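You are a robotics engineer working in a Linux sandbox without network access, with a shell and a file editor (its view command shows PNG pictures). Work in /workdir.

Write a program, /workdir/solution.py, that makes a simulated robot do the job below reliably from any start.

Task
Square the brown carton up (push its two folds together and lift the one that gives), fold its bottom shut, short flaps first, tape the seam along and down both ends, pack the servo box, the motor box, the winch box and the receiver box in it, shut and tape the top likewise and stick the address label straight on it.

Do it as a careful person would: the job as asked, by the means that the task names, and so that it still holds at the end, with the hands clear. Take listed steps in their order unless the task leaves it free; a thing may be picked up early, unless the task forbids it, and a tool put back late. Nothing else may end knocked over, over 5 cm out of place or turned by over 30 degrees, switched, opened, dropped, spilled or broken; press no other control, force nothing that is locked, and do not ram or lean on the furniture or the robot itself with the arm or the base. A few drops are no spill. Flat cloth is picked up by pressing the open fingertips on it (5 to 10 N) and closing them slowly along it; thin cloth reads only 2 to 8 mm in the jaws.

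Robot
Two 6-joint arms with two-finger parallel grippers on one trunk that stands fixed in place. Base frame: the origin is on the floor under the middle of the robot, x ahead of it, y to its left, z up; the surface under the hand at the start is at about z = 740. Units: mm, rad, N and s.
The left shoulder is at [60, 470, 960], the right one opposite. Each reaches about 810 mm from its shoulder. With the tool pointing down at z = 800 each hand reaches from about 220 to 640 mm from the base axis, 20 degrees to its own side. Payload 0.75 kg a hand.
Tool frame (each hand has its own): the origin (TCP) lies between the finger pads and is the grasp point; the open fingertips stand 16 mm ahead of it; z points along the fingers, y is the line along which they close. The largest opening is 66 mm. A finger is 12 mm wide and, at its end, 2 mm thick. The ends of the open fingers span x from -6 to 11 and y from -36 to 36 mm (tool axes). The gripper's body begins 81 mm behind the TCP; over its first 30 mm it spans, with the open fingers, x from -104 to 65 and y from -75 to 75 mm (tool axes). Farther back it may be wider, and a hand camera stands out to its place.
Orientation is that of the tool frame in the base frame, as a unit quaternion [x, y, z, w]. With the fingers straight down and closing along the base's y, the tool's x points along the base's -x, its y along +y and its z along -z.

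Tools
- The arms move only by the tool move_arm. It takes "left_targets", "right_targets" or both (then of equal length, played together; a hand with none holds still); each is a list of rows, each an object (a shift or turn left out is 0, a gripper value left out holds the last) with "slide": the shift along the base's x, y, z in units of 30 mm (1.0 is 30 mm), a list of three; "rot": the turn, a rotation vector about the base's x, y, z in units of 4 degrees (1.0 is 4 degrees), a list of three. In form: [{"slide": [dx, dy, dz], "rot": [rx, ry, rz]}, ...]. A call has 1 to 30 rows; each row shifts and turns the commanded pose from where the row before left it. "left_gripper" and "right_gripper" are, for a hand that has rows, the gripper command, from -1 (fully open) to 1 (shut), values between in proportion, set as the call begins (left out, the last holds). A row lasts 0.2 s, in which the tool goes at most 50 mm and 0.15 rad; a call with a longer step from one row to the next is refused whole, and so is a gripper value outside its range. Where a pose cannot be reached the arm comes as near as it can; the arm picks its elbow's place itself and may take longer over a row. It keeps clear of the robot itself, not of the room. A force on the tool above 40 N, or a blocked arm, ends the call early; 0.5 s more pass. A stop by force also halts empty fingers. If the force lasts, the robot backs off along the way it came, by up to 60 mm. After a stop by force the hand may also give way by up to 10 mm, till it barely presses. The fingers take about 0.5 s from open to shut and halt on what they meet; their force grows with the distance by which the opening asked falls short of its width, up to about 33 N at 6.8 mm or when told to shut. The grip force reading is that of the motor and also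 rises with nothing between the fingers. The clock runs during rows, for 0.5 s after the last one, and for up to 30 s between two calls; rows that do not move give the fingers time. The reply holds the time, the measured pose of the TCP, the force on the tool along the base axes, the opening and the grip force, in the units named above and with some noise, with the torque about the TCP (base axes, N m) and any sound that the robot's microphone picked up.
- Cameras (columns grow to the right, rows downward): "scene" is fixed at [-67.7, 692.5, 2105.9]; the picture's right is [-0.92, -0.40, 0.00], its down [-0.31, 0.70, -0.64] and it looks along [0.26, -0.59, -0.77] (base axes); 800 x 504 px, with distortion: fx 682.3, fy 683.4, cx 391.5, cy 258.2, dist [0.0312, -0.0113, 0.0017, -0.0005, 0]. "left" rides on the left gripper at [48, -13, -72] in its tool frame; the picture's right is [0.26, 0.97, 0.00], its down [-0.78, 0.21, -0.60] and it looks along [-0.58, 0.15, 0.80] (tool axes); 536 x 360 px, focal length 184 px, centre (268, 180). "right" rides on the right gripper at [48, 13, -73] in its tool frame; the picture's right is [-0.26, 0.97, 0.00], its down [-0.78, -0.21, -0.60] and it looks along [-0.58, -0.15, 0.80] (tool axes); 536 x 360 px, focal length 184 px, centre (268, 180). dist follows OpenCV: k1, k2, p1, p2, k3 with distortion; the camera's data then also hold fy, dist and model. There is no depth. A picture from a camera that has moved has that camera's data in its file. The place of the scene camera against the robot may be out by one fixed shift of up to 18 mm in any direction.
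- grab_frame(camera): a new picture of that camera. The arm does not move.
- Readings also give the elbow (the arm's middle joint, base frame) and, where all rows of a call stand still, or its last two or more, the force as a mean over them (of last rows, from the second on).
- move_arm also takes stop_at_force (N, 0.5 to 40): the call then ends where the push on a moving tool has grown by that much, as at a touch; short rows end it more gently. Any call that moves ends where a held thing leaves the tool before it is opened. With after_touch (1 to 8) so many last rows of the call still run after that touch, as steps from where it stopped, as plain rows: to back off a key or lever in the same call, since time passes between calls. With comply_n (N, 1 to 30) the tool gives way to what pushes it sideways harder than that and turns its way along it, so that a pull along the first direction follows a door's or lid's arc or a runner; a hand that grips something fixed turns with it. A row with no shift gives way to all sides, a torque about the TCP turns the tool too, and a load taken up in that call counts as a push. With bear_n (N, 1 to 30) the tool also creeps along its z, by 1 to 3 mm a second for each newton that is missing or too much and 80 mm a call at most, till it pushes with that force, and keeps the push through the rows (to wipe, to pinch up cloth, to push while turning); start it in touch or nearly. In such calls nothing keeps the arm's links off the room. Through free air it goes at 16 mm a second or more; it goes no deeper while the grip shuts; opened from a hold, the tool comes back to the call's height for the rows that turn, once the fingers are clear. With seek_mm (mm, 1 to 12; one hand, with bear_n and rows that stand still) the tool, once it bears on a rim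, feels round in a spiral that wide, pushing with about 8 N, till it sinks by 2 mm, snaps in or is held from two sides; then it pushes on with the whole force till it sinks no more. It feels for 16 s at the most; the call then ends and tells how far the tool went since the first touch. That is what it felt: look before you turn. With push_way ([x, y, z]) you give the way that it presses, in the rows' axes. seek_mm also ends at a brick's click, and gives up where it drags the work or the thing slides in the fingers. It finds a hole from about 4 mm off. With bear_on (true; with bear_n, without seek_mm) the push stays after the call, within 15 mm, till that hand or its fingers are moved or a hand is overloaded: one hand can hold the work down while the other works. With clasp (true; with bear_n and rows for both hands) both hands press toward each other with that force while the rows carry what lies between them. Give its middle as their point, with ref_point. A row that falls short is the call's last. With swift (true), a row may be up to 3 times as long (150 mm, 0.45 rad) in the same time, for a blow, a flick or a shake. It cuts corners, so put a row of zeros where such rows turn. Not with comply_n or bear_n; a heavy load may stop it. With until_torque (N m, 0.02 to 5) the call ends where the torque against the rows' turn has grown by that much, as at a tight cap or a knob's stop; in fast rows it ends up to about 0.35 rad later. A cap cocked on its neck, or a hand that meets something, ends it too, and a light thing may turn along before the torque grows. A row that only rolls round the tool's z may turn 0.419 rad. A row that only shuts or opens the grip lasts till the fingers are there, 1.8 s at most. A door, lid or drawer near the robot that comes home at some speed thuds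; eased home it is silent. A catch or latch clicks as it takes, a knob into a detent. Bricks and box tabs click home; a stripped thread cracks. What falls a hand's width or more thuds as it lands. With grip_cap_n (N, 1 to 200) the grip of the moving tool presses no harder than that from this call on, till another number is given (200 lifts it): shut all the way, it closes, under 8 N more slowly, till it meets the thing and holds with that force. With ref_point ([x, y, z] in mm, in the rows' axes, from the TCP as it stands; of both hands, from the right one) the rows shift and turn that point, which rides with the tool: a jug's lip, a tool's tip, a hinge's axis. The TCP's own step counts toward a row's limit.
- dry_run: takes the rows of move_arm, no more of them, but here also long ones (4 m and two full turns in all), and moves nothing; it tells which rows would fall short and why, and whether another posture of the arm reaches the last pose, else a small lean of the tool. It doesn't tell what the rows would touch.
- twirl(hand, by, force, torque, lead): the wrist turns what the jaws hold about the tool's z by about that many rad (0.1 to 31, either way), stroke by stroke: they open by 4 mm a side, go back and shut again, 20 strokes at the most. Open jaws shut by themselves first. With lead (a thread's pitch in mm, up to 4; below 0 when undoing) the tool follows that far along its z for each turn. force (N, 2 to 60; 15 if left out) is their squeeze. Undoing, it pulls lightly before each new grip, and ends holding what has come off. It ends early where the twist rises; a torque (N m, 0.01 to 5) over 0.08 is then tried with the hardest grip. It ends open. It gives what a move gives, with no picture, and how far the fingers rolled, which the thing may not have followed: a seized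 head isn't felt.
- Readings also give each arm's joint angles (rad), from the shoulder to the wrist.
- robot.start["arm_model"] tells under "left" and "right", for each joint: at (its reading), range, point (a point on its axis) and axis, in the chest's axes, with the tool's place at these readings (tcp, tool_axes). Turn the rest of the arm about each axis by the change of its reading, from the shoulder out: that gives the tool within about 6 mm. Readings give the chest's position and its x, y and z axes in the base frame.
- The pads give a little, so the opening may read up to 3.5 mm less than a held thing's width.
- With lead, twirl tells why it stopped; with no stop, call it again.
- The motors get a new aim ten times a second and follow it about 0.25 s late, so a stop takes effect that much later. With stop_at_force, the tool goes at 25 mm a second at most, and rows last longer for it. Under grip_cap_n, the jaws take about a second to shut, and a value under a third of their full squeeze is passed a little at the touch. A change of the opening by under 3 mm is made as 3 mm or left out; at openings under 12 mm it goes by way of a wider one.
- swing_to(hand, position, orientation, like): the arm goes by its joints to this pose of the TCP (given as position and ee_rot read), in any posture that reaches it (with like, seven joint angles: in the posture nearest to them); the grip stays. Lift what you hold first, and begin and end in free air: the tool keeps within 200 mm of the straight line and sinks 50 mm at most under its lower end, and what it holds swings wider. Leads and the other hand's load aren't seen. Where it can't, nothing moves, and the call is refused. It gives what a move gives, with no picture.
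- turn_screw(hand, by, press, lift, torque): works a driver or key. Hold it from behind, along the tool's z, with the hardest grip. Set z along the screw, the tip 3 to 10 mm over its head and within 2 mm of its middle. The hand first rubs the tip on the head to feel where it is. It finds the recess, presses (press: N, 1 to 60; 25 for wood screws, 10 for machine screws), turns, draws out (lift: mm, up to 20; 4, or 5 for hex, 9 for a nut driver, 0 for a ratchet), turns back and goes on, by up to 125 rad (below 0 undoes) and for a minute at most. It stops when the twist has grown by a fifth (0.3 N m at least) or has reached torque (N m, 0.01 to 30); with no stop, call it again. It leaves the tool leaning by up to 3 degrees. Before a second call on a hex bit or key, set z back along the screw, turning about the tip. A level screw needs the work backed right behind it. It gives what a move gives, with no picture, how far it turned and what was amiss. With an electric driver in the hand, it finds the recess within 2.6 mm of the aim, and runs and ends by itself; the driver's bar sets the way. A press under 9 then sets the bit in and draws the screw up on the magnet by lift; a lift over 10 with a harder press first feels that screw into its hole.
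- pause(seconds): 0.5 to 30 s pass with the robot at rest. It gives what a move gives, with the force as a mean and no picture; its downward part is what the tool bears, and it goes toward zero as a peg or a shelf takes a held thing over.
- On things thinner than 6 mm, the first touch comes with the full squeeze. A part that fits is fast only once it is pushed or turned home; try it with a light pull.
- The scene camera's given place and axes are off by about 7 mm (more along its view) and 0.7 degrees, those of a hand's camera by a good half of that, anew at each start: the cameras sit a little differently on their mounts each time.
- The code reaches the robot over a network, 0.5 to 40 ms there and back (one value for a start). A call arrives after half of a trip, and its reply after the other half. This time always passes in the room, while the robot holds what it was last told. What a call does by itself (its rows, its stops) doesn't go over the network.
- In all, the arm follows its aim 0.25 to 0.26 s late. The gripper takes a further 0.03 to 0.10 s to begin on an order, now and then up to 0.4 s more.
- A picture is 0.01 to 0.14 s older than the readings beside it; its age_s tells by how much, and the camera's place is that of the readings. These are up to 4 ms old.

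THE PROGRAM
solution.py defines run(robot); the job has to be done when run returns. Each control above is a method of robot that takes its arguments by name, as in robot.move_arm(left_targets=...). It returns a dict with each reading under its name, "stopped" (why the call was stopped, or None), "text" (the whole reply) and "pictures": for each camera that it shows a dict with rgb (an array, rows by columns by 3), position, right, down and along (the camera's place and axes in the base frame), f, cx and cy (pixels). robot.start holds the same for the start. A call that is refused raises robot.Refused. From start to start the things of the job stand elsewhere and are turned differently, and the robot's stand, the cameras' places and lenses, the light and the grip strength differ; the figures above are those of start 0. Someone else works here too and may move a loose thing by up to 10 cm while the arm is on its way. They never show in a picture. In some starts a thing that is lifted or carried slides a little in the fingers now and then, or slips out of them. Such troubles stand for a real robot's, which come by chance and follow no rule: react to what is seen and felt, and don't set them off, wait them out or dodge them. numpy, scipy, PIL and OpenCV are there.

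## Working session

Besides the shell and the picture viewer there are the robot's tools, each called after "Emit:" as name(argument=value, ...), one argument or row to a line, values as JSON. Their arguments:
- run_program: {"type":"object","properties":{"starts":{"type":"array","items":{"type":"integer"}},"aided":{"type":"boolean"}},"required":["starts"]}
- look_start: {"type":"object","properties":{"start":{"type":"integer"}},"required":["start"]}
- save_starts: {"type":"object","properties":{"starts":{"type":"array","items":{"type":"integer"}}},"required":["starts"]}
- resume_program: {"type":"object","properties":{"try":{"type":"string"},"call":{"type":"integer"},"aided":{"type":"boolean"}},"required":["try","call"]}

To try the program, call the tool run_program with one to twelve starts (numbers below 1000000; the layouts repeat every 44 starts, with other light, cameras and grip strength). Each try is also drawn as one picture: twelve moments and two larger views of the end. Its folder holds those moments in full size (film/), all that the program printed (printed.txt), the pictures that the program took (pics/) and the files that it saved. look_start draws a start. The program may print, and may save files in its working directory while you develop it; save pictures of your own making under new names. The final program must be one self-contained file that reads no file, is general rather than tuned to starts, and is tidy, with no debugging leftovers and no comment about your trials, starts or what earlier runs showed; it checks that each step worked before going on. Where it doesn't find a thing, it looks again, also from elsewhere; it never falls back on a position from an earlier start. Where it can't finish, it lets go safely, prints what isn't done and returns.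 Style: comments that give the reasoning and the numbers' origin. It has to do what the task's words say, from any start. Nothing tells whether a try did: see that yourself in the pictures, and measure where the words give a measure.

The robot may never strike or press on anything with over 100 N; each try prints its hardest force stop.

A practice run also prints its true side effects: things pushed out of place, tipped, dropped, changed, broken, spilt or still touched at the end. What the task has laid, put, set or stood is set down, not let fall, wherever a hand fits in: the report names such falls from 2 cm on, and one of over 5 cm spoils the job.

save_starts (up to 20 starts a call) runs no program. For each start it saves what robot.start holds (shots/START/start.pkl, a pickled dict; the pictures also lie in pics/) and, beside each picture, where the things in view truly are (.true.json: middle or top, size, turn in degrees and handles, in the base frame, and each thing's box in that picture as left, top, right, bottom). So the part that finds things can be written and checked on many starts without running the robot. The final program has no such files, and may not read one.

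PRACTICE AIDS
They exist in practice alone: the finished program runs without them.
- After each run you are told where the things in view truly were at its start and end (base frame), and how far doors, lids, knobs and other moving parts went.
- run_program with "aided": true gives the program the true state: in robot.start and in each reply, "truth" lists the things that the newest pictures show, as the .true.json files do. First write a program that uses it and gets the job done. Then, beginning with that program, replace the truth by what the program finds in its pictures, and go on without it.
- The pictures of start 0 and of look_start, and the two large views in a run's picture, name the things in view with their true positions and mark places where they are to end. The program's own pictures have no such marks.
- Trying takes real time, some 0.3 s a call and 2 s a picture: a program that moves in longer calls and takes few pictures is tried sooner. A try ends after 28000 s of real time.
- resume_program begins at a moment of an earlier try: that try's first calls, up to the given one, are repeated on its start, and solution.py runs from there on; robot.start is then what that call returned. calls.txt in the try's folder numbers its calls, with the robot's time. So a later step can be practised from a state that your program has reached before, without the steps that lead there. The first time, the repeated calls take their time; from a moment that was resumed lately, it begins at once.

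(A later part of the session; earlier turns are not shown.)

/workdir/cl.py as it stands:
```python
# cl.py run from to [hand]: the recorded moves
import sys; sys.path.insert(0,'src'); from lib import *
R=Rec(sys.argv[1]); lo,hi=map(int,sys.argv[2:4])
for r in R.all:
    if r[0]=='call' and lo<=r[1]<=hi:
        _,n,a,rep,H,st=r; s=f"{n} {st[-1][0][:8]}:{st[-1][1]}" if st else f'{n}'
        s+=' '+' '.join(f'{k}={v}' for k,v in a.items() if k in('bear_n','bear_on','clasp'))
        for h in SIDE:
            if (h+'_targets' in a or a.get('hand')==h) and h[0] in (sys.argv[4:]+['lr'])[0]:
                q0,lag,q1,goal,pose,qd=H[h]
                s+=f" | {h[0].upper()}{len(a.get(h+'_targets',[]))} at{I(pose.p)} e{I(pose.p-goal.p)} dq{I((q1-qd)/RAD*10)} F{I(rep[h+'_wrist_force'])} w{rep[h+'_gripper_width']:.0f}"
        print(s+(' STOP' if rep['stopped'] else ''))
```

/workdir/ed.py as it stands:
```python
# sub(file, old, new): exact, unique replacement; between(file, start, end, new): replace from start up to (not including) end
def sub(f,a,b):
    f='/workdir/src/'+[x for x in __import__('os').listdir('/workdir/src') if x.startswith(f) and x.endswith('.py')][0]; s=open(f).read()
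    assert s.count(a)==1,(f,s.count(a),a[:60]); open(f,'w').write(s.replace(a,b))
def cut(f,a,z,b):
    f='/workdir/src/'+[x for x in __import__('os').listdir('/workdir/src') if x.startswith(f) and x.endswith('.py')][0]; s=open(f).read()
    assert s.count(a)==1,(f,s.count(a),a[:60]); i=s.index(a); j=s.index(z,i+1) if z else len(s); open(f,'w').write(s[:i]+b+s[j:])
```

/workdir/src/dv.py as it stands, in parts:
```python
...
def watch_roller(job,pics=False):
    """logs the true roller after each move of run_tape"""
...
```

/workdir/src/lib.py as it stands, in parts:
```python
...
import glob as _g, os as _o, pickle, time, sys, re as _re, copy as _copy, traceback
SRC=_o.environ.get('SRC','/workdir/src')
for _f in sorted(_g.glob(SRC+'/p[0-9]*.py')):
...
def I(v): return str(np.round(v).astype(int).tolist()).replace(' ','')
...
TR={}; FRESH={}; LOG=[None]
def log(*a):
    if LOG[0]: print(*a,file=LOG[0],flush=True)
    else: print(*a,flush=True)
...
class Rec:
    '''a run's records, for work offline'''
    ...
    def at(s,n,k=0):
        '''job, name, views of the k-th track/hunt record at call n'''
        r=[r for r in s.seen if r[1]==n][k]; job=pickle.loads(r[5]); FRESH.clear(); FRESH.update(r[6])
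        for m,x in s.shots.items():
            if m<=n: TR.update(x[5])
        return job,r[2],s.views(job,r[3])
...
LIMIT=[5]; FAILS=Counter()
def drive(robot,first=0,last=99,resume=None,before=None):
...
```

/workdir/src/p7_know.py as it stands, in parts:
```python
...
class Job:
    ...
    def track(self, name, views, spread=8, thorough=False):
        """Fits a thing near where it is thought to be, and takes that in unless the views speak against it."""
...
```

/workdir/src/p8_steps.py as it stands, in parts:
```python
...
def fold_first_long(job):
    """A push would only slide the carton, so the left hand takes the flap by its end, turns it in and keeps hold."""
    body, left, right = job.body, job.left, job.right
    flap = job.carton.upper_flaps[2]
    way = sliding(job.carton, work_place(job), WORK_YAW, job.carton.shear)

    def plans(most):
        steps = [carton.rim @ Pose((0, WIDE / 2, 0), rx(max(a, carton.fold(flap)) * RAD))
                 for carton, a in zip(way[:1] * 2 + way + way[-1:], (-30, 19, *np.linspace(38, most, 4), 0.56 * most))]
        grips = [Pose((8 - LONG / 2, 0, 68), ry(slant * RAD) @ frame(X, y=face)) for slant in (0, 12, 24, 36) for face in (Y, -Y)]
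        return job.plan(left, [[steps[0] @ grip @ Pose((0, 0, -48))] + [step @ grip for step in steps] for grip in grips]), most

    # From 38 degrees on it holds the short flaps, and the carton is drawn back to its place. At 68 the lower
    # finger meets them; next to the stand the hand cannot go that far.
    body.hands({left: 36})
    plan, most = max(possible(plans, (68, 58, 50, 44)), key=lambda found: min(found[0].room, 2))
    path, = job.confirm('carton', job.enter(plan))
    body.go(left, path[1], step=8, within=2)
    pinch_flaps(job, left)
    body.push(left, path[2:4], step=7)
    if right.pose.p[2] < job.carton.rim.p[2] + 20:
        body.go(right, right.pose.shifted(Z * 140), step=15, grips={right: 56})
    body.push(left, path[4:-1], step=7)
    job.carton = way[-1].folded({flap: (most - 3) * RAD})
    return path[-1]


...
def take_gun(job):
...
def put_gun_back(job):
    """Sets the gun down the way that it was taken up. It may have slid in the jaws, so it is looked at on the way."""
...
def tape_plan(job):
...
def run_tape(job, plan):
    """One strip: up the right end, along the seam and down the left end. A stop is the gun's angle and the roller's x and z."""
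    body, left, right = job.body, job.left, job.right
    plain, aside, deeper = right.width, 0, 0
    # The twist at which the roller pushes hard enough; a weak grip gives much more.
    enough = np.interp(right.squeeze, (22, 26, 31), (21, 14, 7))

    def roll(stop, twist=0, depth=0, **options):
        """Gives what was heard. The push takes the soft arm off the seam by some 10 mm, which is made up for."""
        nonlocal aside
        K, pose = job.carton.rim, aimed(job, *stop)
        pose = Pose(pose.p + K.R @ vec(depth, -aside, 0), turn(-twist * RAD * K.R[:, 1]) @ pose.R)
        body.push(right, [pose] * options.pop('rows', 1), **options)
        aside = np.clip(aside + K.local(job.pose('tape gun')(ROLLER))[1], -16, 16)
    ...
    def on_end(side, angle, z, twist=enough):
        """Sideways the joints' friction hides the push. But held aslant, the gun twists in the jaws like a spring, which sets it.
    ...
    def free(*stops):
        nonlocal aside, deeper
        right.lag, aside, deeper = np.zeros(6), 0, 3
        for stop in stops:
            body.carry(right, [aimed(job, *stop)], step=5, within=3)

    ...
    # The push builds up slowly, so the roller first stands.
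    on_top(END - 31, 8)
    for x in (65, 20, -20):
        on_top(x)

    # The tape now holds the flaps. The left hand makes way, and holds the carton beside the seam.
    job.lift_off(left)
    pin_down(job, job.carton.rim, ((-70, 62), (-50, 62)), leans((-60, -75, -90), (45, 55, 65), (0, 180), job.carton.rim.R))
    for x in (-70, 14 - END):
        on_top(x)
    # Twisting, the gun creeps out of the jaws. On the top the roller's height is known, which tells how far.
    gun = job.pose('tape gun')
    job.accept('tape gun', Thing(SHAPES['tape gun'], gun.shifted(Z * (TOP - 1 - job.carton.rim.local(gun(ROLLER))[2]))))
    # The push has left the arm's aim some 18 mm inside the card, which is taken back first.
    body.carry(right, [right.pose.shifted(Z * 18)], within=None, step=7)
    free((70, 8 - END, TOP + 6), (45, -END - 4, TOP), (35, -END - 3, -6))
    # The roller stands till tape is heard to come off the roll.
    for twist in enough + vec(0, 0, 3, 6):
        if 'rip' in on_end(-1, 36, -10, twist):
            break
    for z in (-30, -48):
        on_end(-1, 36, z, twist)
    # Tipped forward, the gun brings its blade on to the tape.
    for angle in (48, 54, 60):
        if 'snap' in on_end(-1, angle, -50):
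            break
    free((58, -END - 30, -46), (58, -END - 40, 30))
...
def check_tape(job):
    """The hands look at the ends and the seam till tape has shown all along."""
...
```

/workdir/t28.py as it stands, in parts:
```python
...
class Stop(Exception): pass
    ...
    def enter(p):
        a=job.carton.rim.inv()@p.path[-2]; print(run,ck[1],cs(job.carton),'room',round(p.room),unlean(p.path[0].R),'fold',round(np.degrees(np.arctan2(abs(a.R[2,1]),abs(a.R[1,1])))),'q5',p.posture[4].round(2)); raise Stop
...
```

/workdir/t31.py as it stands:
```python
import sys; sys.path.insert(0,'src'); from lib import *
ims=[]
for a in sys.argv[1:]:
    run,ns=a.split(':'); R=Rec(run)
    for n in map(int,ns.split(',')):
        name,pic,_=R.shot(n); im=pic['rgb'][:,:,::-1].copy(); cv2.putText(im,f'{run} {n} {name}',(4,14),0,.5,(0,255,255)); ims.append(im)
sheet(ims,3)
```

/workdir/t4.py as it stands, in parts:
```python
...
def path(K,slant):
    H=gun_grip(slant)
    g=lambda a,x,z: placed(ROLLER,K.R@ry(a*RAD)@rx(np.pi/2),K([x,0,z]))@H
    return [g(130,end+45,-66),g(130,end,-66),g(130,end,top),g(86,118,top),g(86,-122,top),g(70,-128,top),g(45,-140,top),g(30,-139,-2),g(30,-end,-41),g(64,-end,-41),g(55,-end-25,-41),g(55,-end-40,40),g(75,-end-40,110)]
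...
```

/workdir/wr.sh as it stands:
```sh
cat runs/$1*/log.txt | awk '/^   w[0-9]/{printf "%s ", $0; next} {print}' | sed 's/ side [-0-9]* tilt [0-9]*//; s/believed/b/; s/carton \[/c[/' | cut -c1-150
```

```bash
cd /workdir; python - <<'E'
from ed import *
sub('p8','(21, 14, 7))','(21, 14, 7.5))')
E
cat > solution.py <<'F'
import sys; sys.path.insert(0,'/workdir/src')
from lib import *
import lib
def run(robot):
    def before(job):
        job.right.squeeze=0; watch_roller(job); lib.take_gun(job); lib.run_tape(job,tape_plan(job)); lib.put_gun_back(job); lib.check_tape(job); log('sealed',job.sealed)
    LIMIT[0]=1; drive(robot,0,0,resume=('104/7',209),before=before)
F
```

```text
(no output)
```

Emit:
resume_program(
  try="104_start7",
  call=209,
  aided=true,
)

```text
start 7: the program ran to its end; ended at 555 s after 209 calls; force stops 0; side effects: none; picture: runs/110_start7/film.png
truly, at the start (base frame, mm): brown carton middle [442.0, -161.0, 742.0], turned -93.0 degrees; servo box middle [386.0, 157.0, 765.0], turned -91.0 degrees; brown carton inside top [397.0, -158.0, 828.0], turned -93.0 degrees; motor box middle [383.0, 57.0, 769.0], turned -91.0 degrees; winch box middle [479.0, 154.0, 767.0], turned -91.0 degrees; receiver box middle [477.0, 55.0, 761.0], turned -91.0 degrees; address label middle [630.0, 86.0, 815.0], turned -91.0 degrees; brown carton front bottom flap middle [348.0, -155.0, 742.0], turned to 0.0 degrees (shut 90.0, open 0.0); brown carton back bottom flap middle [338.0, -325.0, 752.0], turned to 0.0 degrees (shut 90.0, open 0.0); brown carton left bottom flap middle [354.0, -121.0, 749.0], turned to 0.0 degrees (shut 90.0, open 0.0); brown carton back wall middle [431.0, -331.0, 752.0], turned to 178.0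 degrees (shut 90.0, open 0.0); brown carton left wall middle [444.0, -126.0, 749.0], turned to 2.0 degrees (shut 90.0, open 0.0); goods board middle [431.0, 106.0, 744.0], turned -91.0 degrees; brown carton front top flap middle [535.0, -167.0, 742.0], turned to 0.0 degrees (shut 90.0, open 0.0); brown carton left top flap middle [534.0, -131.0, 749.0], turned to 0.0 degrees (shut 90.0, open 0.0); brown carton back top flap middle [525.0, -336.0, 752.0], turned to 0.0 degrees (shut 90.0, open 0.0)
truly, at the end (base frame, mm): brown carton middle [398.0, -227.0, 876.0], turned -31.0 degrees; servo box middle [386.0, 157.0, 765.0], turned -91.0 degrees; brown carton inside top [442.0, -153.0, 921.0], turned -31.0 degrees; motor box middle [383.0, 57.0, 769.0], turned -91.0 degrees; winch box middle [480.0, 155.0, 767.0], turned -91.0 degrees; receiver box middle [479.0, 63.0, 761.0], turned -91.0 degrees; address label middle [630.0, 86.0, 815.0], turned -91.0 degrees; brown carton front bottom flap middle [420.0, -190.0, 927.0], turned to 90.1 degrees (shut 90.0, open 0.0); red tape gun middle [552.0, -547.0, 769.0], turned 7.0 degrees; brown carton right bottom flap middle [512.0, -193.0, 923.0], turned to 90.0 degrees (shut 90.0, open 0.0); brown carton front top flap middle [398.0, -228.0, 783.0], turned to -0.6 degrees (shut 90.0, open 0.0); brown carton right wall middle [549.0, -216.0, 876.0], turned to 88.5 degrees (shut 90.0, open 0.0); brown carton left bottom flap middle [376.0, -114.0, 923.0], turned to 90.0 degrees (shut 90.0, open 0.0); brown carton back bottom flap middle [468.0, -118.0, 927.0], turned to 90.3 degrees (shut 90.0, open 0.0)
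truly, parts that move: brown carton front bottom flap turns from 90 (shut) to 0 (open) degrees: 0 at the start, 0 to 90.3 on the way, 90.1 at the end; brown carton back bottom flap turns from 90 (shut) to 0 (open) degrees: 0 at the start, 0 to 90.3 on the way, 90.3 at the end; brown carton left bottom flap turns from 90 (shut) to 0 (open) degrees: 0 at the start, 0 to 90 on the way, 90 at the end; brown carton back wall turns from 90 (shut) to 0 (open) degrees: 178 at the start, 91.1 to 178 on the way, 91.5 at the end; brown carton left wall turns from 90 (shut) to 0 (open) degrees: 2 at the start, 2 to 88.9 on the way, 88.5 at the end; brown carton front top flap turns from 90 (shut) to 0 (open) degrees: 0 at the start, -0.6 to 2 on the way, -0.6 at the end; brown carton left top flap turns from 90 (shut) to 0 (open) degrees: 0 at the start, 0 to 0 on the way, 0 at the end; brown carton back top flap turns from 90 (shut) to 0 (open) degrees: 0 at the start, 0 to 1.8 on the way, 1.8 at the end
DONE
```

```bash
cd /workdir; bash wr.sh 110
```

```text
209 t346 take_gun
     right room 0 (25, 13, -161) slack 172 q5 -0.7
  215 track gun slr 235/90%/1.3 [525,-550,769] y7 | err[-1,1,0] y-0
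  223 track gun sr 173/80%/2.2 [521,-577,971] y-36 held[48,-17,-6][0,7,1] | err[0,2,1] y-1
223 t371 run_tape 
  229 track carton slr 187/76%/2.0 b[425,-150,876] y56 W90 fb76 lb88 bb84 rb86 | err[0,2,-1] y-0 W1 fb=90
  229 track gun slr 178/79%/2.1 [682,-324,935] y144 held[48,-17,-6][0,6,1] | err[3,0,3] y-1
   w21.8 F [15,8,-11] line [590] 232 b [164,0,-63] 128 true [160,-3,-65] 128 c[1,-1,1] -0
   w21.8 F [6,4,-4] line [590] 235 b [163,-1,-65] 128 true [159,-4,-67] 128 c[1,-1,1] -0
   w21.8 F [13,9,-10] line [590] 238 b [139,-1,-63] 128 true [137,-3,-66] 128 c[1,-1,1] -0
   w21.8 F [5,2,-2] line [590] 241 b [139,0,-64] 128 true [135,-2,-67] 128 c[1,-1,1] -0
   w21.8 F [-10,-7,0] line [590] 244 b [140,1,-64] 128 true [136,-3,-66] 128 c[1,-1,1] -0
   w26.5 F [17,6,-11] line [593] 247 b [108,-1,-20] 144 true [136,-8,-74] 126 c[1,-1,1] -0
   w27.3 F [18,7,-9] line [593] 250 b [103,-1,-19] 144 true [136,-7,-79] 125 c[1,-1,1] -0
   w27.8 F [6,-3,-13] line [593] 253 b [100,2,5] 144 true [136,-5,-55] 123 c[1,-1,1] -0
   >>254 heard: rip
   w27.8 F [8,1,-12] line [593] 256 b [99,1,39] 144 true [137,-5,-27] 122 c[1,-1,1] -0
   w22.9 F [-11,-6,-3] line [595] 259 b [131,0,18] 128 true [136,1,-5] 122 c[1,-1,1] -0
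   w22.6 F [2,1,-1] line [595] 262 b [142,-1,-1] 125 true [146,-2,-22] 121 c[1,-1,1] -0
   w22.1 F [14,8,-7] line [595] 265 b [140,0,20] 117 true [138,0,4] 115 c[1,-1,1] -0
   w21.8 F [12,8,-6] line [595] 268 b [140,0,25] 116 true [140,-1,8] 113 c[1,-1,1] -0
   w21.6 F [10,9,-3] line [595] 271 b [104,1,29] 86 true [106,2,15] 85 c[2,-1,1] -0
   >>272 heard: rip
   w21.8 F [2,3,3] line [595] 274 b [104,1,28] 86 true [104,1,14] 85 c[2,-1,1] -0
   w21.8 F [0,1,6] line [595] 277 b [104,1,27] 86 true [106,0,14] 85 c[2,-1,1] -0
   w21.8 F [0,-1,9] line [595] 280 b [106,1,27] 86 true [105,0,14] 86 c[2,-1,1] -0
   w21.8 F [-3,-4,10] line [595] 283 b [106,1,27] 86 true [105,0,14] 86 c[2,-1,1] -0
   w21.8 F [-3,-3,8] line [597] 286 b [102,2,27] 87 true [100,1,13] 87 c[2,-1,1] -0
   >>287 heard: rip
   w21.8 F [8,7,5] line [599] 289 b [68,-1,26] 86 true [65,-2,13] 86 c[1,-1,1] -0
   >>290 heard: rip
   w21.8 F [7,6,5] line [599] 292 b [24,0,26] 85 true [22,-1,13] 86 c[1,-1,1] -0
   >>293 heard: rip
   w21.8 F [6,7,6] line [599] 295 b [-16,1,26] 85 true [-18,0,13] 85 c[1,-1,1] -0
   >>306 heard: rip, rip
   w21.8 F [5,6,6] line [605] 308 b [-65,2,26] 85 true [-67,0,13] 85 c[1,0,1] -1
   >>309 heard: rip
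   w21.8 F [-1,4,1] line [605] 311 b [-122,-2,22] 87 true [-130,-3,7] 88 c[1,0,1] -1
   w21.8 F [-1,3,-12] line [610] 314 b [-122,-5,16] 86 true [-126,4,14] 87 c[1,0,1] -1
   w21.8 F [2,1,2] line [611] 317 b [-128,2,32] 70 true [-127,4,27] 70 c[1,0,1] -1
   w21.8 F [0,0,2] line [611] 320 b [-129,-1,23] 70 true [-126,4,12] 70 c[1,0,1] -1
   w21.8 F [5,-9,-3] line [611] 323 b [-141,1,14] 45 true [-136,7,5] 46 c[1,0,1] -1
   w21.8 F [-1,2,2] line [611] 326 b [-141,0,-8] 36 true [-135,5,-17] 36 c[1,0,1] -1
   w28.6 F [-10,9,-10] line [614] 329 b [-102,0,40] 17 true [-137,6,-30] 39 c[1,0,1] -1
   w28.6 F [-2,-5,-8] line [614] 332 b [-101,0,41] 17 true [-136,7,-27] 39 c[1,0,1] -1
   w28.9 F [-1,-6,-7] line [614] 335 b [-102,0,47] 15 true [-136,6,-25] 38 c[1,0,1] -1
   w29.9 F [-12,4,-13] line [614] 338 b [-101,2,52] 13 true [-137,6,-25] 37 c[2,1,1] -0
   w30.7 F [-9,0,2] line [617] 341 b [-93,0,40] 12 true [-136,8,-42] 37 c[8,2,1] -2
   w30.9 F [-11,1,3] line [617] 344 b [-90,1,21] 12 true [-136,8,-61] 38 c[8,2,1] -2
   w30.4 F [-10,8,-8] line [620] 347 b [-73,-1,0] 27 true [-140,10,-67] 51 c[15,5,1] -4
   w29.9 F [-12,9,-7] line [620] 350 b [-73,1,-5] 33 true [-147,9,-65] 57 c[15,6,1] -4
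   w29.9 F [-12,8,-1] line [620] 353 b [-74,1,-9] 40 true [-153,7,-62] 63 c[15,7,1] -4
   >>354 heard: snap
   w25.5 F [5,-9,-2] line [622] 356 b [-147,-7,-46] 56 true [-204,8,-78] 71 c[15,7,1] -4
   w25.2 F [4,-9,0] line [622] 359 b [-166,-1,-48] 58 true [-220,13,-77] 71 c[15,7,1] -4
   w25.2 F [0,2,-12] line [622] 362 b [-178,2,27] 58 true [-232,16,-3] 71 c[15,7,1] -4
   w25.2 F [-6,11,-6] line [622] 365 b [-177,2,33] 58 true [-232,14,3] 71 c[15,7,1] -4
   w25.2 F [-2,7,-3] line [622] 368 b [-176,-1,31] 58 true [-230,13,0] 71 c[15,7,1] -4
   w23.4 F [-4,2,-10] line [623] 371 b [-179,1,110] 75 true [-212,12,90] 82 c[15,7,1] -4
   w23.4 F [-4,12,-2] line [623] 374 b [-176,0,113] 75 true [-212,10,91] 82 c[15,7,1] -4
   w23.4 F [-3,8,-3] line [623] 377 b [-176,0,110] 75 true [-210,10,89] 82 c[15,7,1] -4
381 t491 put_gun_back
  384 track gun slr 142/62%/2.9! [289,-53,1174] y-18 held[66,-9,-4][-1,4,8] | err[-2,-2,11] y-11
     right room 0 (74, 72, -81) slack 148 q5 -1.7
  392 track gun slr 138/61%/2.9! [536,-591,983] y-39 held[69,-11,-25][0,18,6] | err[1,3,-1] y0
     right room 0 (74, 75, -75) slack 172 q5 -1.6
399 t521 check_tape
  402 track carton l 116/82%/1.8 b[438,-151,876] y58 W89 fb90 lb90 bb90 rb90 | err[-4,2,-1] y-1 W1 
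  404 track carton l 129/97%/1.6 b[439,-151,876] y59 W89 fb90 lb90 bb90 rb90 | err[-2,1,-1] y-0 W1 
  407 track carton r 107/97%/1.8 b[440,-153,876] y60 W89 fb90 lb90 bb90 rb90 | err[-2,0,-1] y1 W0 
  409 track carton r 172/94%/1.6 b[441,-155,876] y59 W88 fb90 lb90 bb90 rb90 | err[-1,-2,-1] y0 W-0 
  411 track carton l 115/97%/1.9 b[440,-153,876] y60 W89 fb90 lb90 bb90 rb90 | err[-2,0,-1] y0 W0 
  413 track carton r 77/92%/1.9 b[440,-154,876] y60 W88 fb90 lb90 bb90 rb90 | err[-2,-1,-1] y1 W-0 
sealed set()
DONE 5 min cpu 10
```

```bash
cd /workdir; python t31.py 110:402,404,407,409,411,413
```

```text
(no output)
```

View /workdir/v/a.png

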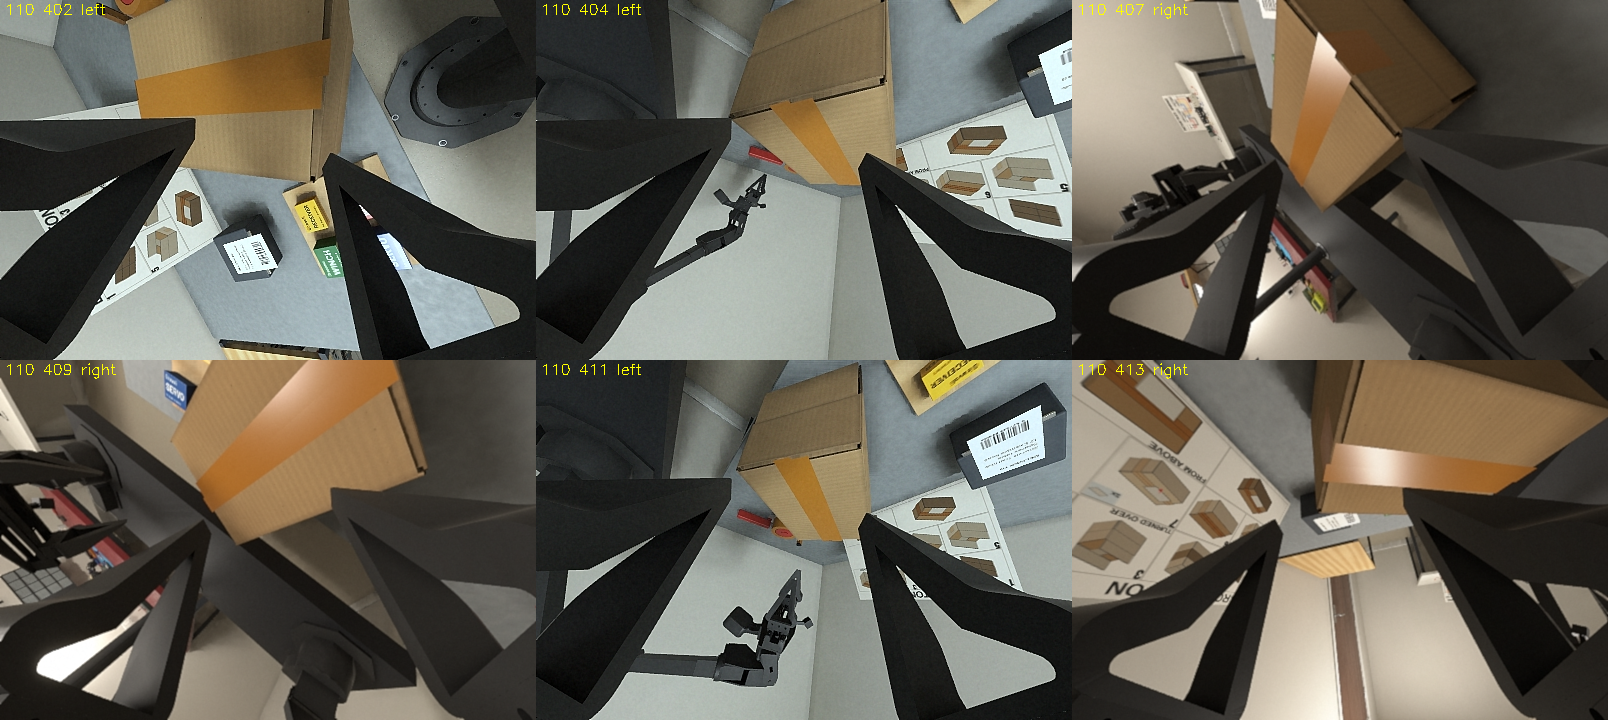

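```bash
cd /workdir; for r in 107 110; do cat runs/$r*/log.txt | grep "believed" | awk '{print $1,$3,$4,$6,$7,$8,$9,$10,$11}' | sed -n '1p;8p;10p;12p;18p;22p;24p;26,42p' | tr '\n' ';' | fold -w 200; echo; echo; done
```

```text
231 [139,-1,-67] 131 [136,-3,-70] 130 side -1 tilt 89;252 [94,2,81] 149 [92,3,52] 141 side 3 tilt 90;258 [121,0,37] 123 [124,1,14] 119 side 2 tilt 90;264 [90,1,30] 90 [90,2,15] 90 side 2 tilt 92;282 [
72,-2,28] 84 [68,-5,14] 85 side -1 tilt 91;301 [-112,1,27] 84 [-115,-3,14] 84 side -2 tilt 90;307 [-132,-4,14] 71 [-135,0,0] 72 side -5 tilt 88;313 [-139,-1,14] 45 [-137,2,1] 47 side -3 tilt 90;316 [-
139,0,-3] 33 [-135,1,-16] 35 side -3 tilt 91;319 [-94,2,27] 19 [-134,2,-46] 44 side 1 tilt 90;322 [-82,0,21] 17 [-135,8,-56] 42 side -2 tilt 90;325 [-81,1,3] 17 [-136,7,-75] 43 side -2 tilt 90;328 [-7
2,2,-1] 27 [-141,7,-70] 52 side -1 tilt 91;331 [-71,0,-4] 34 [-150,6,-67] 60 side -1 tilt 91;334 [-72,0,-10] 41 [-159,4,-64] 67 side -1 tilt 92;337 [-73,1,-13] 47 [-165,4,-60] 73 side 1 tilt 92;340 [-
77,-4,-15] 46 [-160,2,-60] 69 side -1 tilt 92;343 [-96,-5,-15] 38 [-153,10,-64] 56 side -6 tilt 90;346 [-102,-1,-11] 37 [-162,13,-61] 56 side -3 tilt 91;349 [-126,1,54] 42 [-184,15,10] 59 side -3 tilt
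 91;352 [-123,-1,60] 41 [-183,13,14] 60 side -3 tilt 91;355 [-176,2,110] 75 [-215,14,89] 82 side 0 tilt 91;358 [-178,1,116] 76 [-217,12,94] 83 side 2 tilt 92;361 [-176,0,112] 75 [-215,11,89] 82 side 0
 tilt 92;

232 [164,0,-63] 128 [160,-3,-65] 128 side 1 tilt 90;253 [100,2,5] 144 [136,-5,-55] 123 side 1 tilt 89;259 [131,0,18] 128 [136,1,-5] 122 side 2 tilt 91;265 [140,0,20] 117 [138,0,4] 115 side 1 tilt 90;2
83 [106,1,27] 86 [105,0,14] 86 side 3 tilt 92;295 [-16,1,26] 85 [-18,0,13] 85 side -1 tilt 90;311 [-122,-2,22] 87 [-130,-3,7] 88 side -3 tilt 88;317 [-128,2,32] 70 [-127,4,27] 70 side 6 tilt 94;320 [-
129,-1,23] 70 [-126,4,12] 70 side 5 tilt 93;323 [-141,1,14] 45 [-136,7,5] 46 side 4 tilt 93;326 [-141,0,-8] 36 [-135,5,-17] 36 side 4 tilt 92;329 [-102,0,40] 17 [-137,6,-30] 39 side 7 tilt 92;332 [-10
1,0,41] 17 [-136,7,-27] 39 side 7 tilt 92;335 [-102,0,47] 15 [-136,6,-25] 38 side 7 tilt 92;338 [-101,2,52] 13 [-137,6,-25] 37 side 9 tilt 91;341 [-93,0,40] 12 [-136,8,-42] 37 side 7 tilt 92;344 [-90,
1,21] 12 [-136,8,-61] 38 side 7 tilt 92;347 [-73,-1,0] 27 [-140,10,-67] 51 side 4 tilt 93;350 [-73,1,-5] 33 [-147,9,-65] 57 side 4 tilt 93;353 [-74,1,-9] 40 [-153,7,-62] 63 side 5 tilt 94;356 [-147,-7
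,-46] 56 [-204,8,-78] 71 side 0 tilt 93;359 [-166,-1,-48] 58 [-220,13,-77] 71 side 4 tilt 94;362 [-178,2,27] 58 [-232,16,-3] 71 side 4 tilt 93;365 [-177,2,33] 58 [-232,14,3] 71 side 4 tilt 94;
```

```bash
cd /workdir; cat > /tmp/e.py <<'E'
from ed import *
sub('p8','''    job.enter(plan)
    views = [job.see(camera) for camera in ('scene', 'left', 'right')]
    job.track('carton', views, 4)
    job.track('tape gun', views, 8)
    free((128, END + 28, -66), (128, END + 3, -66))
''','''    def sight():
        views = [job.see(camera) for camera in ('scene', 'left', 'right')]
        job.track('carton', views, 4)
        job.track('tape gun', views, 8)

    job.enter(plan)
    sight()
    free((128, END + 28, -66), (128, END + 3, -66))
''')
sub('p8','for x in (-70, 14 - END):','for x in (-70, 18 - END):')
sub('p8','''    free((70, 8 - END, TOP + 6), (45, -END - 4, TOP), (35, -END - 3, -6))
''','''    free((70, 8 - END, TOP + 6))
    # The tape takes only within 15 mm of the seam, and the gun may have swivelled by that much.
    sight()
    free((45, -END - 4, TOP), (35, -END - 3, -6))
''')
E
python /tmp/e.py; sed -i 's/ side \[-0-9\]\* tilt \[0-9\]\*\/\/; s/ tilt [0-9]*\/\/; s/' wr.sh; cat wr.sh
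```

```text
cat runs/$1*/log.txt | awk '/^   w[0-9]/{printf "%s ", $0; next} {print}' | sed 's/ tilt [0-9]*//; s/believed/b/; s/carton \[/c[/' | cut -c1-150
```

Emit:
resume_program(
  try="104_start7",
  call=209,
  aided=true,
)

```text
start 7: the program ran to its end; ended at 547 s after 189 calls; force stops 0; side effects: none; picture: runs/111_start7/film.png
truly, at the start (base frame, mm): brown carton middle [442.0, -161.0, 742.0], turned -93.0 degrees; servo box middle [386.0, 157.0, 765.0], turned -91.0 degrees; brown carton inside top [397.0, -158.0, 828.0], turned -93.0 degrees; motor box middle [383.0, 57.0, 769.0], turned -91.0 degrees; winch box middle [479.0, 154.0, 767.0], turned -91.0 degrees; receiver box middle [477.0, 55.0, 761.0], turned -91.0 degrees; address label middle [630.0, 86.0, 815.0], turned -91.0 degrees; brown carton front bottom flap middle [348.0, -155.0, 742.0], turned to 0.0 degrees (shut 90.0, open 0.0); brown carton back bottom flap middle [338.0, -325.0, 752.0], turned to 0.0 degrees (shut 90.0, open 0.0); brown carton left bottom flap middle [354.0, -121.0, 749.0], turned to 0.0 degrees (shut 90.0, open 0.0); brown carton back wall middle [431.0, -331.0, 752.0], turned to 178.0 degrees (shut 90.0, open 0.0); brown carton left wall middle [444.0, -126.0, 749.0], turned to 2.0 degrees (shut 90.0, open 0.0); goods board middle [431.0, 106.0, 744.0], turned -91.0 degrees; brown carton front top flap middle [535.0, -167.0, 742.0], turned to 0.0 degrees (shut 90.0, open 0.0); brown carton left top flap middle [534.0, -131.0, 749.0], turned to 0.0 degrees (shut 90.0, open 0.0); brown carton back top flap middle [525.0, -336.0, 752.0], turned to 0.0 degrees (shut 90.0, open 0.0)
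truly, at the end (base frame, mm): brown carton middle [379.0, -222.0, 876.0], turned -34.0 degrees; servo box middle [386.0, 157.0, 765.0], turned -91.0 degrees; brown carton inside top [427.0, -150.0, 921.0], turned -34.0 degrees; motor box middle [383.0, 57.0, 769.0], turned -91.0 degrees; winch box middle [480.0, 155.0, 767.0], turned -91.0 degrees; receiver box middle [479.0, 63.0, 761.0], turned -91.0 degrees; address label middle [630.0, 86.0, 815.0], turned -91.0 degrees; brown carton front bottom flap middle [403.0, -187.0, 927.0], turned to 90.2 degrees (shut 90.0, open 0.0); red tape gun middle [546.0, -552.0, 769.0], turned 7.0 degrees; brown carton right bottom flap middle [495.0, -195.0, 923.0], turned to 90.0 degrees (shut 90.0, open 0.0); brown carton right wall middle [530.0, -219.0, 876.0], turned to 88.5 degrees (shut 90.0, open 0.0); brown carton front top flap middle [380.0, -222.0, 783.0], turned to 1.4 degrees (shut 90.0, open 0.0); brown carton left bottom flap middle [363.0, -109.0, 923.0], turned to 90.0 degrees (shut 90.0, open 0.0); brown carton back bottom flap middle [455.0, -117.0, 927.0], turned to 90.3 degrees (shut 90.0, open 0.0)
truly, parts that move: brown carton front bottom flap turns from 90 (shut) to 0 (open) degrees: 0 at the start, 0 to 90.3 on the way, 90.2 at the end; brown carton back bottom flap turns from 90 (shut) to 0 (open) degrees: 0 at the start, 0 to 90.3 on the way, 90.3 at the end; brown carton left bottom flap turns from 90 (shut) to 0 (open) degrees: 0 at the start, 0 to 90 on the way, 90 at the end; brown carton back wall turns from 90 (shut) to 0 (open) degrees: 178 at the start, 91.1 to 178 on the way, 91.5 at the end; brown carton left wall turns from 90 (shut) to 0 (open) degrees: 2 at the start, 2 to 88.9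 on the way, 88.5 at the end; brown carton front top flap turns from 90 (shut) to 0 (open) degrees: 0 at the start, 0 to 2 on the way, 1.4 at the end; brown carton left top flap turns from 90 (shut) to 0 (open) degrees: 0 at the start, 0 to 0 on the way, 0 at the end; brown carton back top flap turns from 90 (shut) to 0 (open) degrees: 0 at the start, -0.6 to 0 on the way, -0.5 at the end
DONE
```

```bash
cd /workdir; bash wr.sh 111 | sed -n '30,200p' | cut -c1-130
```

```text
   >>289 heard: rip
   w21.8 F [7,6,5] line [602] 291 b [24,1,26] 85 true [19,2,13] 86 side -0 c[2,-1,1] 0
   >>292 heard: rip
   w21.8 F [6,6,6] line [602] 294 b [-15,0,26] 85 true [-17,1,14] 85 side -1 c[2,-1,1] 0
   >>303 heard: rip, rip
   w21.8 F [3,8,6] line [608] 305 b [-65,2,25] 85 true [-66,2,13] 85 side 0 c[2,0,1] 0
   >>306 heard: rip
   w21.8 F [3,8,6] line [608] 308 b [-115,1,26] 86 true [-118,0,14] 86 side -1 c[2,0,1] 0
   w21.8 F [-1,2,-14] line [613] 311 b [-114,-4,18] 85 true [-116,4,18] 85 side -5 c[2,-1,1] -0
   w21.8 F [1,0,2] line [614] 314 b [-129,2,32] 70 true [-134,2,31] 71 side 1 c[2,-1,1] -0
   w21.8 F [1,0,0] line [614] 317 b [-128,0,21] 70 true [-131,2,21] 70 side -2 c[2,-1,1] -0
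  320 track carton slr 161/90%/1.9 b[425,-150,876] y57 W88 fb77 lb88 bb87 rb86 | err[-1,1,-1] y1 W-1 fb=90
  320 track gun slr 145/68%/2.4! [316,-77,1099] y-39 held[55,-16,-8][-1,11,1] | err[-3,-1,1] y-3
   w21.8 F [4,-9,-4] line [617] 323 b [-141,-2,5] 45 true [-141,1,4] 45 side 1 c[1,0,1] 1
   w21.8 F [1,0,-12] line [617] 326 b [-140,-1,8] 44 true [-139,1,8] 44 side 1 c[1,0,1] 1
   w21.8 F [-3,2,-13] line [617] 329 b [-140,1,15] 44 true [-139,1,14] 44 side 2 c[1,0,1] 1
   w21.8 F [1,2,2] line [617] 332 b [-140,-2,-6] 35 true [-139,-1,-6] 35 side 4 c[1,0,1] 1
   >>333 heard: rip
   w27.3 F [-9,8,-11] line [620] 335 b [-103,0,37] 18 true [-136,2,-16] 36 side 7 c[1,0,1] 1
   >>336 heard: rip
   w27.6 F [-5,1,2] line [623] 338 b [-100,1,22] 17 true [-137,0,-36] 37 side 8 c[1,0,1] 1
   >>339 heard: rip
   w27.8 F [-7,1,2] line [623] 341 b [-99,1,5] 17 true [-137,2,-54] 37 side 8 c[1,0,1] 1
   >>342 heard: snap
   w28.1 F [-8,11,-9] line [626] 344 b [-89,-2,-9] 29 true [-138,1,-59] 49 side 8 c[1,0,1] 1
   w25.5 F [-1,1,-12] line [628] 347 b [-153,-3,-40] 57 true [-198,2,-62] 71 side 5 c[1,0,1] 1
   w25.2 F [2,-7,-2] line [628] 350 b [-168,2,-36] 59 true [-209,2,-56] 71 side 8 c[1,0,1] 1
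   w25.2 F [1,-8,-3] line [628] 353 b [-169,1,-44] 58 true [-209,4,-64] 71 side 7 c[1,0,1] 1
   w25.2 F [1,1,-13] line [628] 356 b [-176,1,26] 58 true [-217,5,6] 71 side 6 c[1,0,1] 1
   w25.2 F [-1,1,-13] line [628] 359 b [-177,-1,31] 58 true [-218,3,11] 71 side 6 c[1,0,1] 1
   w23.1 F [-2,3,-12] line [629] 362 b [-176,0,110] 75 true [-181,4,100] 77 side 5 c[1,0,1] 1
366 t484 put_gun_back
  368 track gun sr 169/76%/2.5 [292,-58,1180] y-22 held[65,-15,-6][0,8,3] | err[-2,-2,2] y-4
     right room 0 (63, 73, -75) slack 183 q5 -1.6
  376 track gun slr 162/83%/2.4 [533,-585,975] y-40 held[65,-14,-5][0,8,3] | err[0,2,1] y-1
     right room 0 (63, 73, -75) slack 184 q5 -1.5
383 t513 check_tape
  386 track carton l 95/82%/1.9 b[426,-149,876] y57 W88 fb90 lb90 bb90 rb90 | err[0,2,-1] y0 W-0 
  388 track carton l 119/93%/1.8 b[424,-149,876] y56 W88 fb90 lb90 bb90 rb90 | err[-3,2,-1] y0 W-0 
  391 track carton r 108/97%/1.9 b[424,-151,876] y57 W88 fb90 lb90 bb90 rb90 | err[-2,0,-1] y1 W-0 
  395 track carton r 128/87%/1.7 b[427,-153,876] y55 W88 fb90 lb90 bb90 rb90 | err[0,-2,-1] y-1 W-1 
sealed {'bottom'}
DONE 4 min cpu 10
```

```bash
cd /workdir; python - <<'E'
from ed import *
sub('p8',"on_end(-1, 36, -10, twist)","on_end(-1, 36, -8, twist)")
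E
python lg.py 104/7 845 965 | cut -c1-170; python lg.py 104/4 380 410 | cut -c1-170
```

```text
##### 104_start7
>>860 stopped in row 1 (left hand): the force on the tool passed its limit at 40 N (the readings are  L[1,0,2] R[1,0,-1]
  !!861 lay_down: Trouble('a flap is not in the jaws') line [724, 165]
Once more, as a flap is not in the jaws.
869 lay_down [483,-165]
>>882 stopped in row 1 (left hand): the force on the tool passed its limit at 40 N (the readings are  L[-2,7,0] R[2,0,0]
  !!883 lay_down: Trouble('a flap is not in the jaws') line [724, 165]
Once more, as a flap is not in the jaws.
893 slide_shut [468,-165]; 911 lay_down [483,-165]; 954 tip_up top [430,-313]
  !!955 tip_up: Trouble('the right arm has no posture for its next step') line [194]
Once more, as the right arm has no posture for its next step.
960 tip_up top [430,-313]
  !!960 tip_up: Trouble('the right arm has no posture for its next step') line [194]
Once more, as the right arm has no posture for its next step.
FAILED Abort('too many troubles') 28 min cpu 83
##### 104_start4
>>391 stopped in row 1 (left hand): the force on the tool passed its limit at 40 N (the readings are  L[-6,5,-1] R[0,-1,0]
 399 slr 250/4%/5.5! l[391,-117,827] y5 W88 fb90 lb90 bb90 rb90 | err[-67,59,-1] y8 W0 rt=15
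 399 hunt slr 201/67%/1.9! l[459,-175,827] y-1 W88 fb90 lb90 bb90 rb90 | err[2,2,-1] y2 W0 rt=15 1s
399 tip_up top [340,-266]
```

```bash
cd /workdir; python cl.py 104/7 853 868 | cut -c1-220; echo; python cl.py 104/4 385 398 | cut -c1-220
```

```text
853 pin_down:612  | L5 at[385,-78,975] e[-1,-1,1] dq[2,-1,3,1,-5,0] F[-8,14,-3] w0
854 pin_down:612  | L4 at[386,-78,945] e[0,-1,-1] dq[0,2,-1,-1,-1,3] F[0,-2,4] w0
855 pin_down:613 bear_n=20 bear_on=True | L12 at[390,-80,944] e[4,-3,-2] dq[-2,-7,35,42,-63,-48] F[2,0,20] w0
856 lay_down:722  | R3 at[398,-318,800] e[-1,0,-2] dq[0,2,2,1,-1,1] F[2,-1,4] w34
857 lay_down:722  | R1 at[397,-318,801] e[-2,0,-1] dq[0,2,2,1,1,-3] F[-4,0,-4] w34
858 lay_down:722  | R1 at[399,-318,802] e[0,0,0] dq[0,0,1,1,-1,1] F[-2,0,-7] w34
859 lay_down:723  | R10 at[404,-305,778] e[10,-21,-4] dq[-33,2,-1,-4,-8,9] F[2,-24,4] w34
860 lay_down:723  | R1 at[398,-291,779] e[4,-7,-3] dq[-10,2,-1,-1,-6,2] F[1,0,-1] w34 STOP
861 pinch_fl:163  | R3 at[399,-292,779] e[1,-1,-1] dq[-2,0,0,0,-3,0] F[4,0,-2] w0
862  | R8 at[403,-341,875] e[-2,-2,-2] dq[-4,2,4,0,0,-2] F[-1,1,-8] w0
863  | L3 at[406,-78,971] e[3,-5,-10] dq[0,2,33,49,-65,-52] F[0,0,-6] w0
864  | L1 at[403,-74,982] e[0,-1,1] dq[0,-1,1,4,-3,-5] F[-1,0,-7] w0
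865  | L8 at[393,-34,1109] e[0,2,18] dq[1,-7,-19,-10,12,10] F[-6,7,-7] w0
866  | R17 at[331,-525,1047] e[0,-1,-4] dq[-5,6,2,4,-1,-3] F[7,-1,2] w0
867  | L21 at[302,602,1065] e[-1,1,9] dq[-5,-4,-14,3,13,-11] F[9,4,4] w0

385 pin_down:612  | L4 at[365,-28,948] e[4,-2,13] dq[-1,-9,-6,2,-3,5] F[4,1,13] w0
386 pin_down:612  | L1 at[365,-28,948] e[4,-2,13] dq[-3,-9,-4,8,-4,-6] F[9,-5,18] w0
387 pin_down:612  | L1 at[365,-28,948] e[4,-2,13] dq[-3,-9,-4,8,-4,-6] F[8,-2,23] w0
388 pin_down:612  | L1 at[365,-28,947] e[4,-2,12] dq[-3,-9,-3,8,-5,-2] F[13,-6,31] w0
389 pin_down:612  | L1 at[365,-28,947] e[5,-2,12] dq[-3,-9,-3,6,-5,1] F[5,3,31] w0
390 pin_down:613 bear_n=20 bear_on=True | L12 at[357,-25,946] e[-4,1,12] dq[3,-9,-11,-15,23,20] F[1,5,26] w0
391 lay_down:730  | R3 at[311,-237,916] e[4,-1,4] dq[-5,-3,-3,7,5,-7] F[0,-1,0] w16 STOP
392 lay_down:731  | R10 at[339,-284,918] e[-2,2,6] dq[2,-10,9,7,2,-3] F[-12,0,5] w16
393 lay_down:732  | L3 at[352,-23,990] e[-1,-1,20] dq[2,-11,-20,-11,19,18] F[0,0,-7] w0
394 lay_down:732  | L1 at[352,-23,983] e[0,0,14] dq[1,-11,-8,-5,7,7] F[4,-6,4] w0
395 lay_down:732  | L1 at[353,-23,973] e[1,0,4] dq[-1,-4,0,1,-1,-6] F[1,-2,5] w0
396 lay_down:733  | L13 at[335,166,1082] e[2,-1,-1] dq[-1,2,1,2,-4,-4] F[10,-8,2] w0
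```

```bash
cd /workdir; python cl.py 104/4 368 385 | cut -c1-220; python lg.py 104/4 355 402 -a | cut -c1-200;  python lg.py 104/7 835 956 -a | cut -c1-200 | grep -v "^ *right room\|^ *left room" | head -40; ls runs/104_start4/film | head -20
```

```text
368 pin_down:612  | L6 at[291,-35,972] e[-1,-1,-3] dq[1,1,5,6,-6,-2] F[-8,11,-1] w0
369 pin_down:612  | L1 at[293,-36,975] e[1,-1,0] dq[0,2,-4,1,1,3] F[-4,3,-2] w0
370 pin_down:612  | L4 at[295,-36,946] e[3,-2,-1] dq[-1,5,-6,1,-3,4] F[2,0,6] w0
371 pin_down:612  | L1 at[293,-36,946] e[1,-2,0] dq[0,3,-3,3,-3,-4] F[9,-12,0] w0
372 pin_down:612  | L1 at[290,-32,946] e[-2,2,-1] dq[1,-4,8,0,-3,-4] F[8,-9,1] w0
373 pin_down:612  | L1 at[290,-32,946] e[-2,2,-1] dq[0,-3,5,-1,2,-1] F[-8,10,2] w0
374 pin_down:612  | L1 at[292,-34,946] e[-1,1,-1] dq[0,0,1,0,1,1] F[-7,11,3] w0
375 pin_down:613 bear_n=20 bear_on=True | L12 at[296,-42,945] e[4,-8,-1] dq[0,4,9,37,-35,-40] F[1,5,24] w0
376 lay_down:722  | R3 at[315,-275,801] e[0,0,-1] dq[0,0,1,2,-4,-3] F[-6,-1,5] w34
377 lay_down:723  | R10 at[308,-244,779] e[1,-3,-3] dq[-5,3,2,0,-6,-3] F[-6,-7,6] w34
378 lay_down:723  | R1 at[306,-240,779] e[-1,0,-3] dq[2,3,2,3,-4,-3] F[-1,-6,-11] w34
379 pinch_fl:163  | R3 at[306,-240,780] e[-1,1,-2] dq[3,2,-1,-1,-4,0] F[-2,-5,-6] w2
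380 lay_down:725  | L3 at[294,-41,946] e[-2,1,-34] dq[1,20,33,29,-35,-45] F[0,0,-6] w0
381 lay_down:725  | L2 at[298,-42,978] e[2,0,-2] dq[0,2,-2,-6,-2,5] F[0,-1,-7] w0
382 lay_down:726  | L10 at[279,109,1068] e[1,1,0] dq[-4,1,-1,2,4,-3] F[8,-9,1] w0
383 lay_down:728  | R27 at[311,-235,920] e[4,1,8] dq[-2,-8,0,13,5,-22] F[-4,1,17] w3
384 pin_down:612  | L7 at[361,-25,962] e[0,1,0] dq[0,-4,6,-1,-6,-3] F[-9,12,-1] w0
385 pin_down:612  | L4 at[365,-28,948] e[4,-2,13] dq[-1,-9,-6,2,-3,5] F[4,1,13] w0
##### 104_start4
 358 slr 306/95%/1.2 b[367,-114,876] y12 W88 fb90 lb90 bb90 rb90 | err[-3,1,-1] y0 W0
358 lay_down [390,-118]
 366 slr 284/93%/1.3 b[368,-114,876] y12 W88 fb90 lb90 bb90 rb90 | err[-2,2,-1] y0 W0
>>391 stopped in row 1 (left hand): the force on the tool passed its limit at 40 N (the readings are  L[-6,5,-1] R[0,-1,0]
 399 slr 250/4%/5.5! l[391,-117,827] y5 W88 fb90 lb90 bb90 rb90 | err[-67,59,-1] y8 W0 rt=15
 399 hunt slr 201/67%/1.9! l[459,-175,827] y-1 W88 fb90 lb90 bb90 rb90 | err[2,2,-1] y2 W0 rt=15 1s
 399 slr 207/82%/2.3 l[459,-174,827] y-1 W88 fb90 lb90 bb90 rb90 | err[2,3,-1] y2 W0 rt=15
399 tip_up top [340,-266]
##### 104_start7
 836 slr 365/97%/1.3 b[469,-184,876] y64 W88 fb90 lb90 bb90 rb90 | err[-1,-1,-1] y0 W-0
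 844 slr 353/95%/1.2 b[461,-162,876] y9 W88 fb90 lb90 bb90 rb90 | err[-1,1,-1] y0 W-0
844 lay_down [483,-165]
 851 slr 354/94%/1.3 b[461,-161,876] y9 W88 fb90 lb90 bb90 rb90 | err[0,2,-1] y0 W0
>>860 stopped in row 1 (left hand): the force on the tool passed its limit at 40 N (the readings are  L[1,0,2] R[1,0,-1]
  !!861 lay_down: Trouble('a flap is not in the jaws') line [724, 165]
Once more, as a flap is not in the jaws.
 869 sr 163/94%/2.5 b[472,-139,876] y4 W89 fb90 lb90 bb90 rb90 | err[1,0,-1] y0 W1
869 lay_down [483,-165]
 873 sr 270/96%/1.7 b[472,-137,876] y3 W89 fb90 lb90 bb90 rb90 | err[1,2,-1] y0 W1
>>882 stopped in row 1 (left hand): the force on the tool passed its limit at 40 N (the readings are  L[-2,7,0] R[2,0,0]
  !!883 lay_down: Trouble('a flap is not in the jaws') line [724, 165]
Once more, as a flap is not in the jaws.
 890 s 118/94%/3.1 b[488,-122,876] y0 W89 fb90 lb90 bb90 rb90 | err[1,-1,-1] y0 W1
 893 sr 237/91%/1.8 b[489,-121,876] y0 W89 fb90 lb90 bb90 rb90 | err[2,0,-1] y0 W1
893 slide_shut [468,-165]
 903 slr 332/96%/1.1 b[487,-121,876] y0 W88 fb90 lb90 bb90 rb90 | err[0,0,-1] y0 W-0
 911 slr 334/97%/1.2 b[484,-157,876] y12 W88 fb90 lb90 bb90 rb90 | err[0,1,-1] y0 W0
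911 lay_down [483,-165]
 919 slr 355/95%/1.3 b[484,-156,876] y12 W88 fb90 lb90 bb90 rb90 | err[0,2,-1] y0 W0
 954 slr 326/85%/1.4 l[488,-165,827] y-2 W89 fb90 lb90 bb90 rb90 | err[-1,1,-1] y0 W1 rt=16
954 tip_up top [430,-313]
  !!955 tip_up: Trouble('the right arm has no posture for its next step') line [194]
Once more, as the right arm has no posture for its next step.
00_0s.png
01_336s.png
02_681s.png
03_788s.png
04_880s.png
05_957s.png
06_1066s.png
07_1148s.png
08_1195s.png
09_1250s.png
10_1300s.png
11_1317s.png
```

```bash
cd /workdir; python - <<'E'
import sys; sys.path.insert(0,'src')
from lib import *
r=Rec('104/4')
for n in (366,399):
    job,_,_=r.at(n); print(n,{k:(I(p.p),round(p.yaw/RAD)) for k,p in job.places.items()}); print({k:t['centre'] for k,t in TR.items() if 'carton' not in k})
print([n for n in r.shots if 355<n<402])
E
python t31.py 104/4:364,366,397,399
```

```text
366 {'board': ('[335,154,744]', -5), 'servo box': ('[292,208,765]', -5), 'motor box': ('[284,108,769]', -5), 'winch box': ('[386,200,767]', -6), 'receiver box': ('[377,100,761]', -5), 'feeder': ('[523,142,815]', 3), 'tape gun': ('[456,-484,769]', -5)}
{'servo box': [291.0, 210.0, 765.0], 'motor box': [283.0, 110.0, 769.0], 'winch box': [385.0, 205.0, 767.0], 'receiver box': [377.0, 102.0, 761.0], 'address label': [523.0, 144.0, 815.0], 'red tape gun': [459.0, -484.0, 769.0], 'goods board': [334.0, 156.0, 744.0], 'label feeder': [549.0, 146.0, 777.0], 'leaflet': [712.0, -166.0, 873.0]}
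399 {'board': ('[335,154,744]', -5), 'servo box': ('[292,208,765]', -5), 'motor box': ('[284,108,769]', -5), 'winch box': ('[386,200,767]', -6), 'receiver box': ('[377,100,761]', -5), 'feeder': ('[523,142,815]', 3), 'tape gun': ('[456,-484,769]', -5)}
{'servo box': [291.0, 210.0, 765.0], 'motor box': [283.0, 110.0, 769.0], 'winch box': [385.0, 205.0, 767.0], 'receiver box': [377.0, 102.0, 761.0], 'address label': [523.0, 144.0, 815.0], 'red tape gun': [459.0, -484.0, 769.0], 'goods board': [334.0, 156.0, 744.0], 'label feeder': [549.0, 146.0, 777.0], 'leaflet': [712.0, -166.0, 873.0]}
[356, 357, 358, 364, 365, 366, 397, 398, 399]
```

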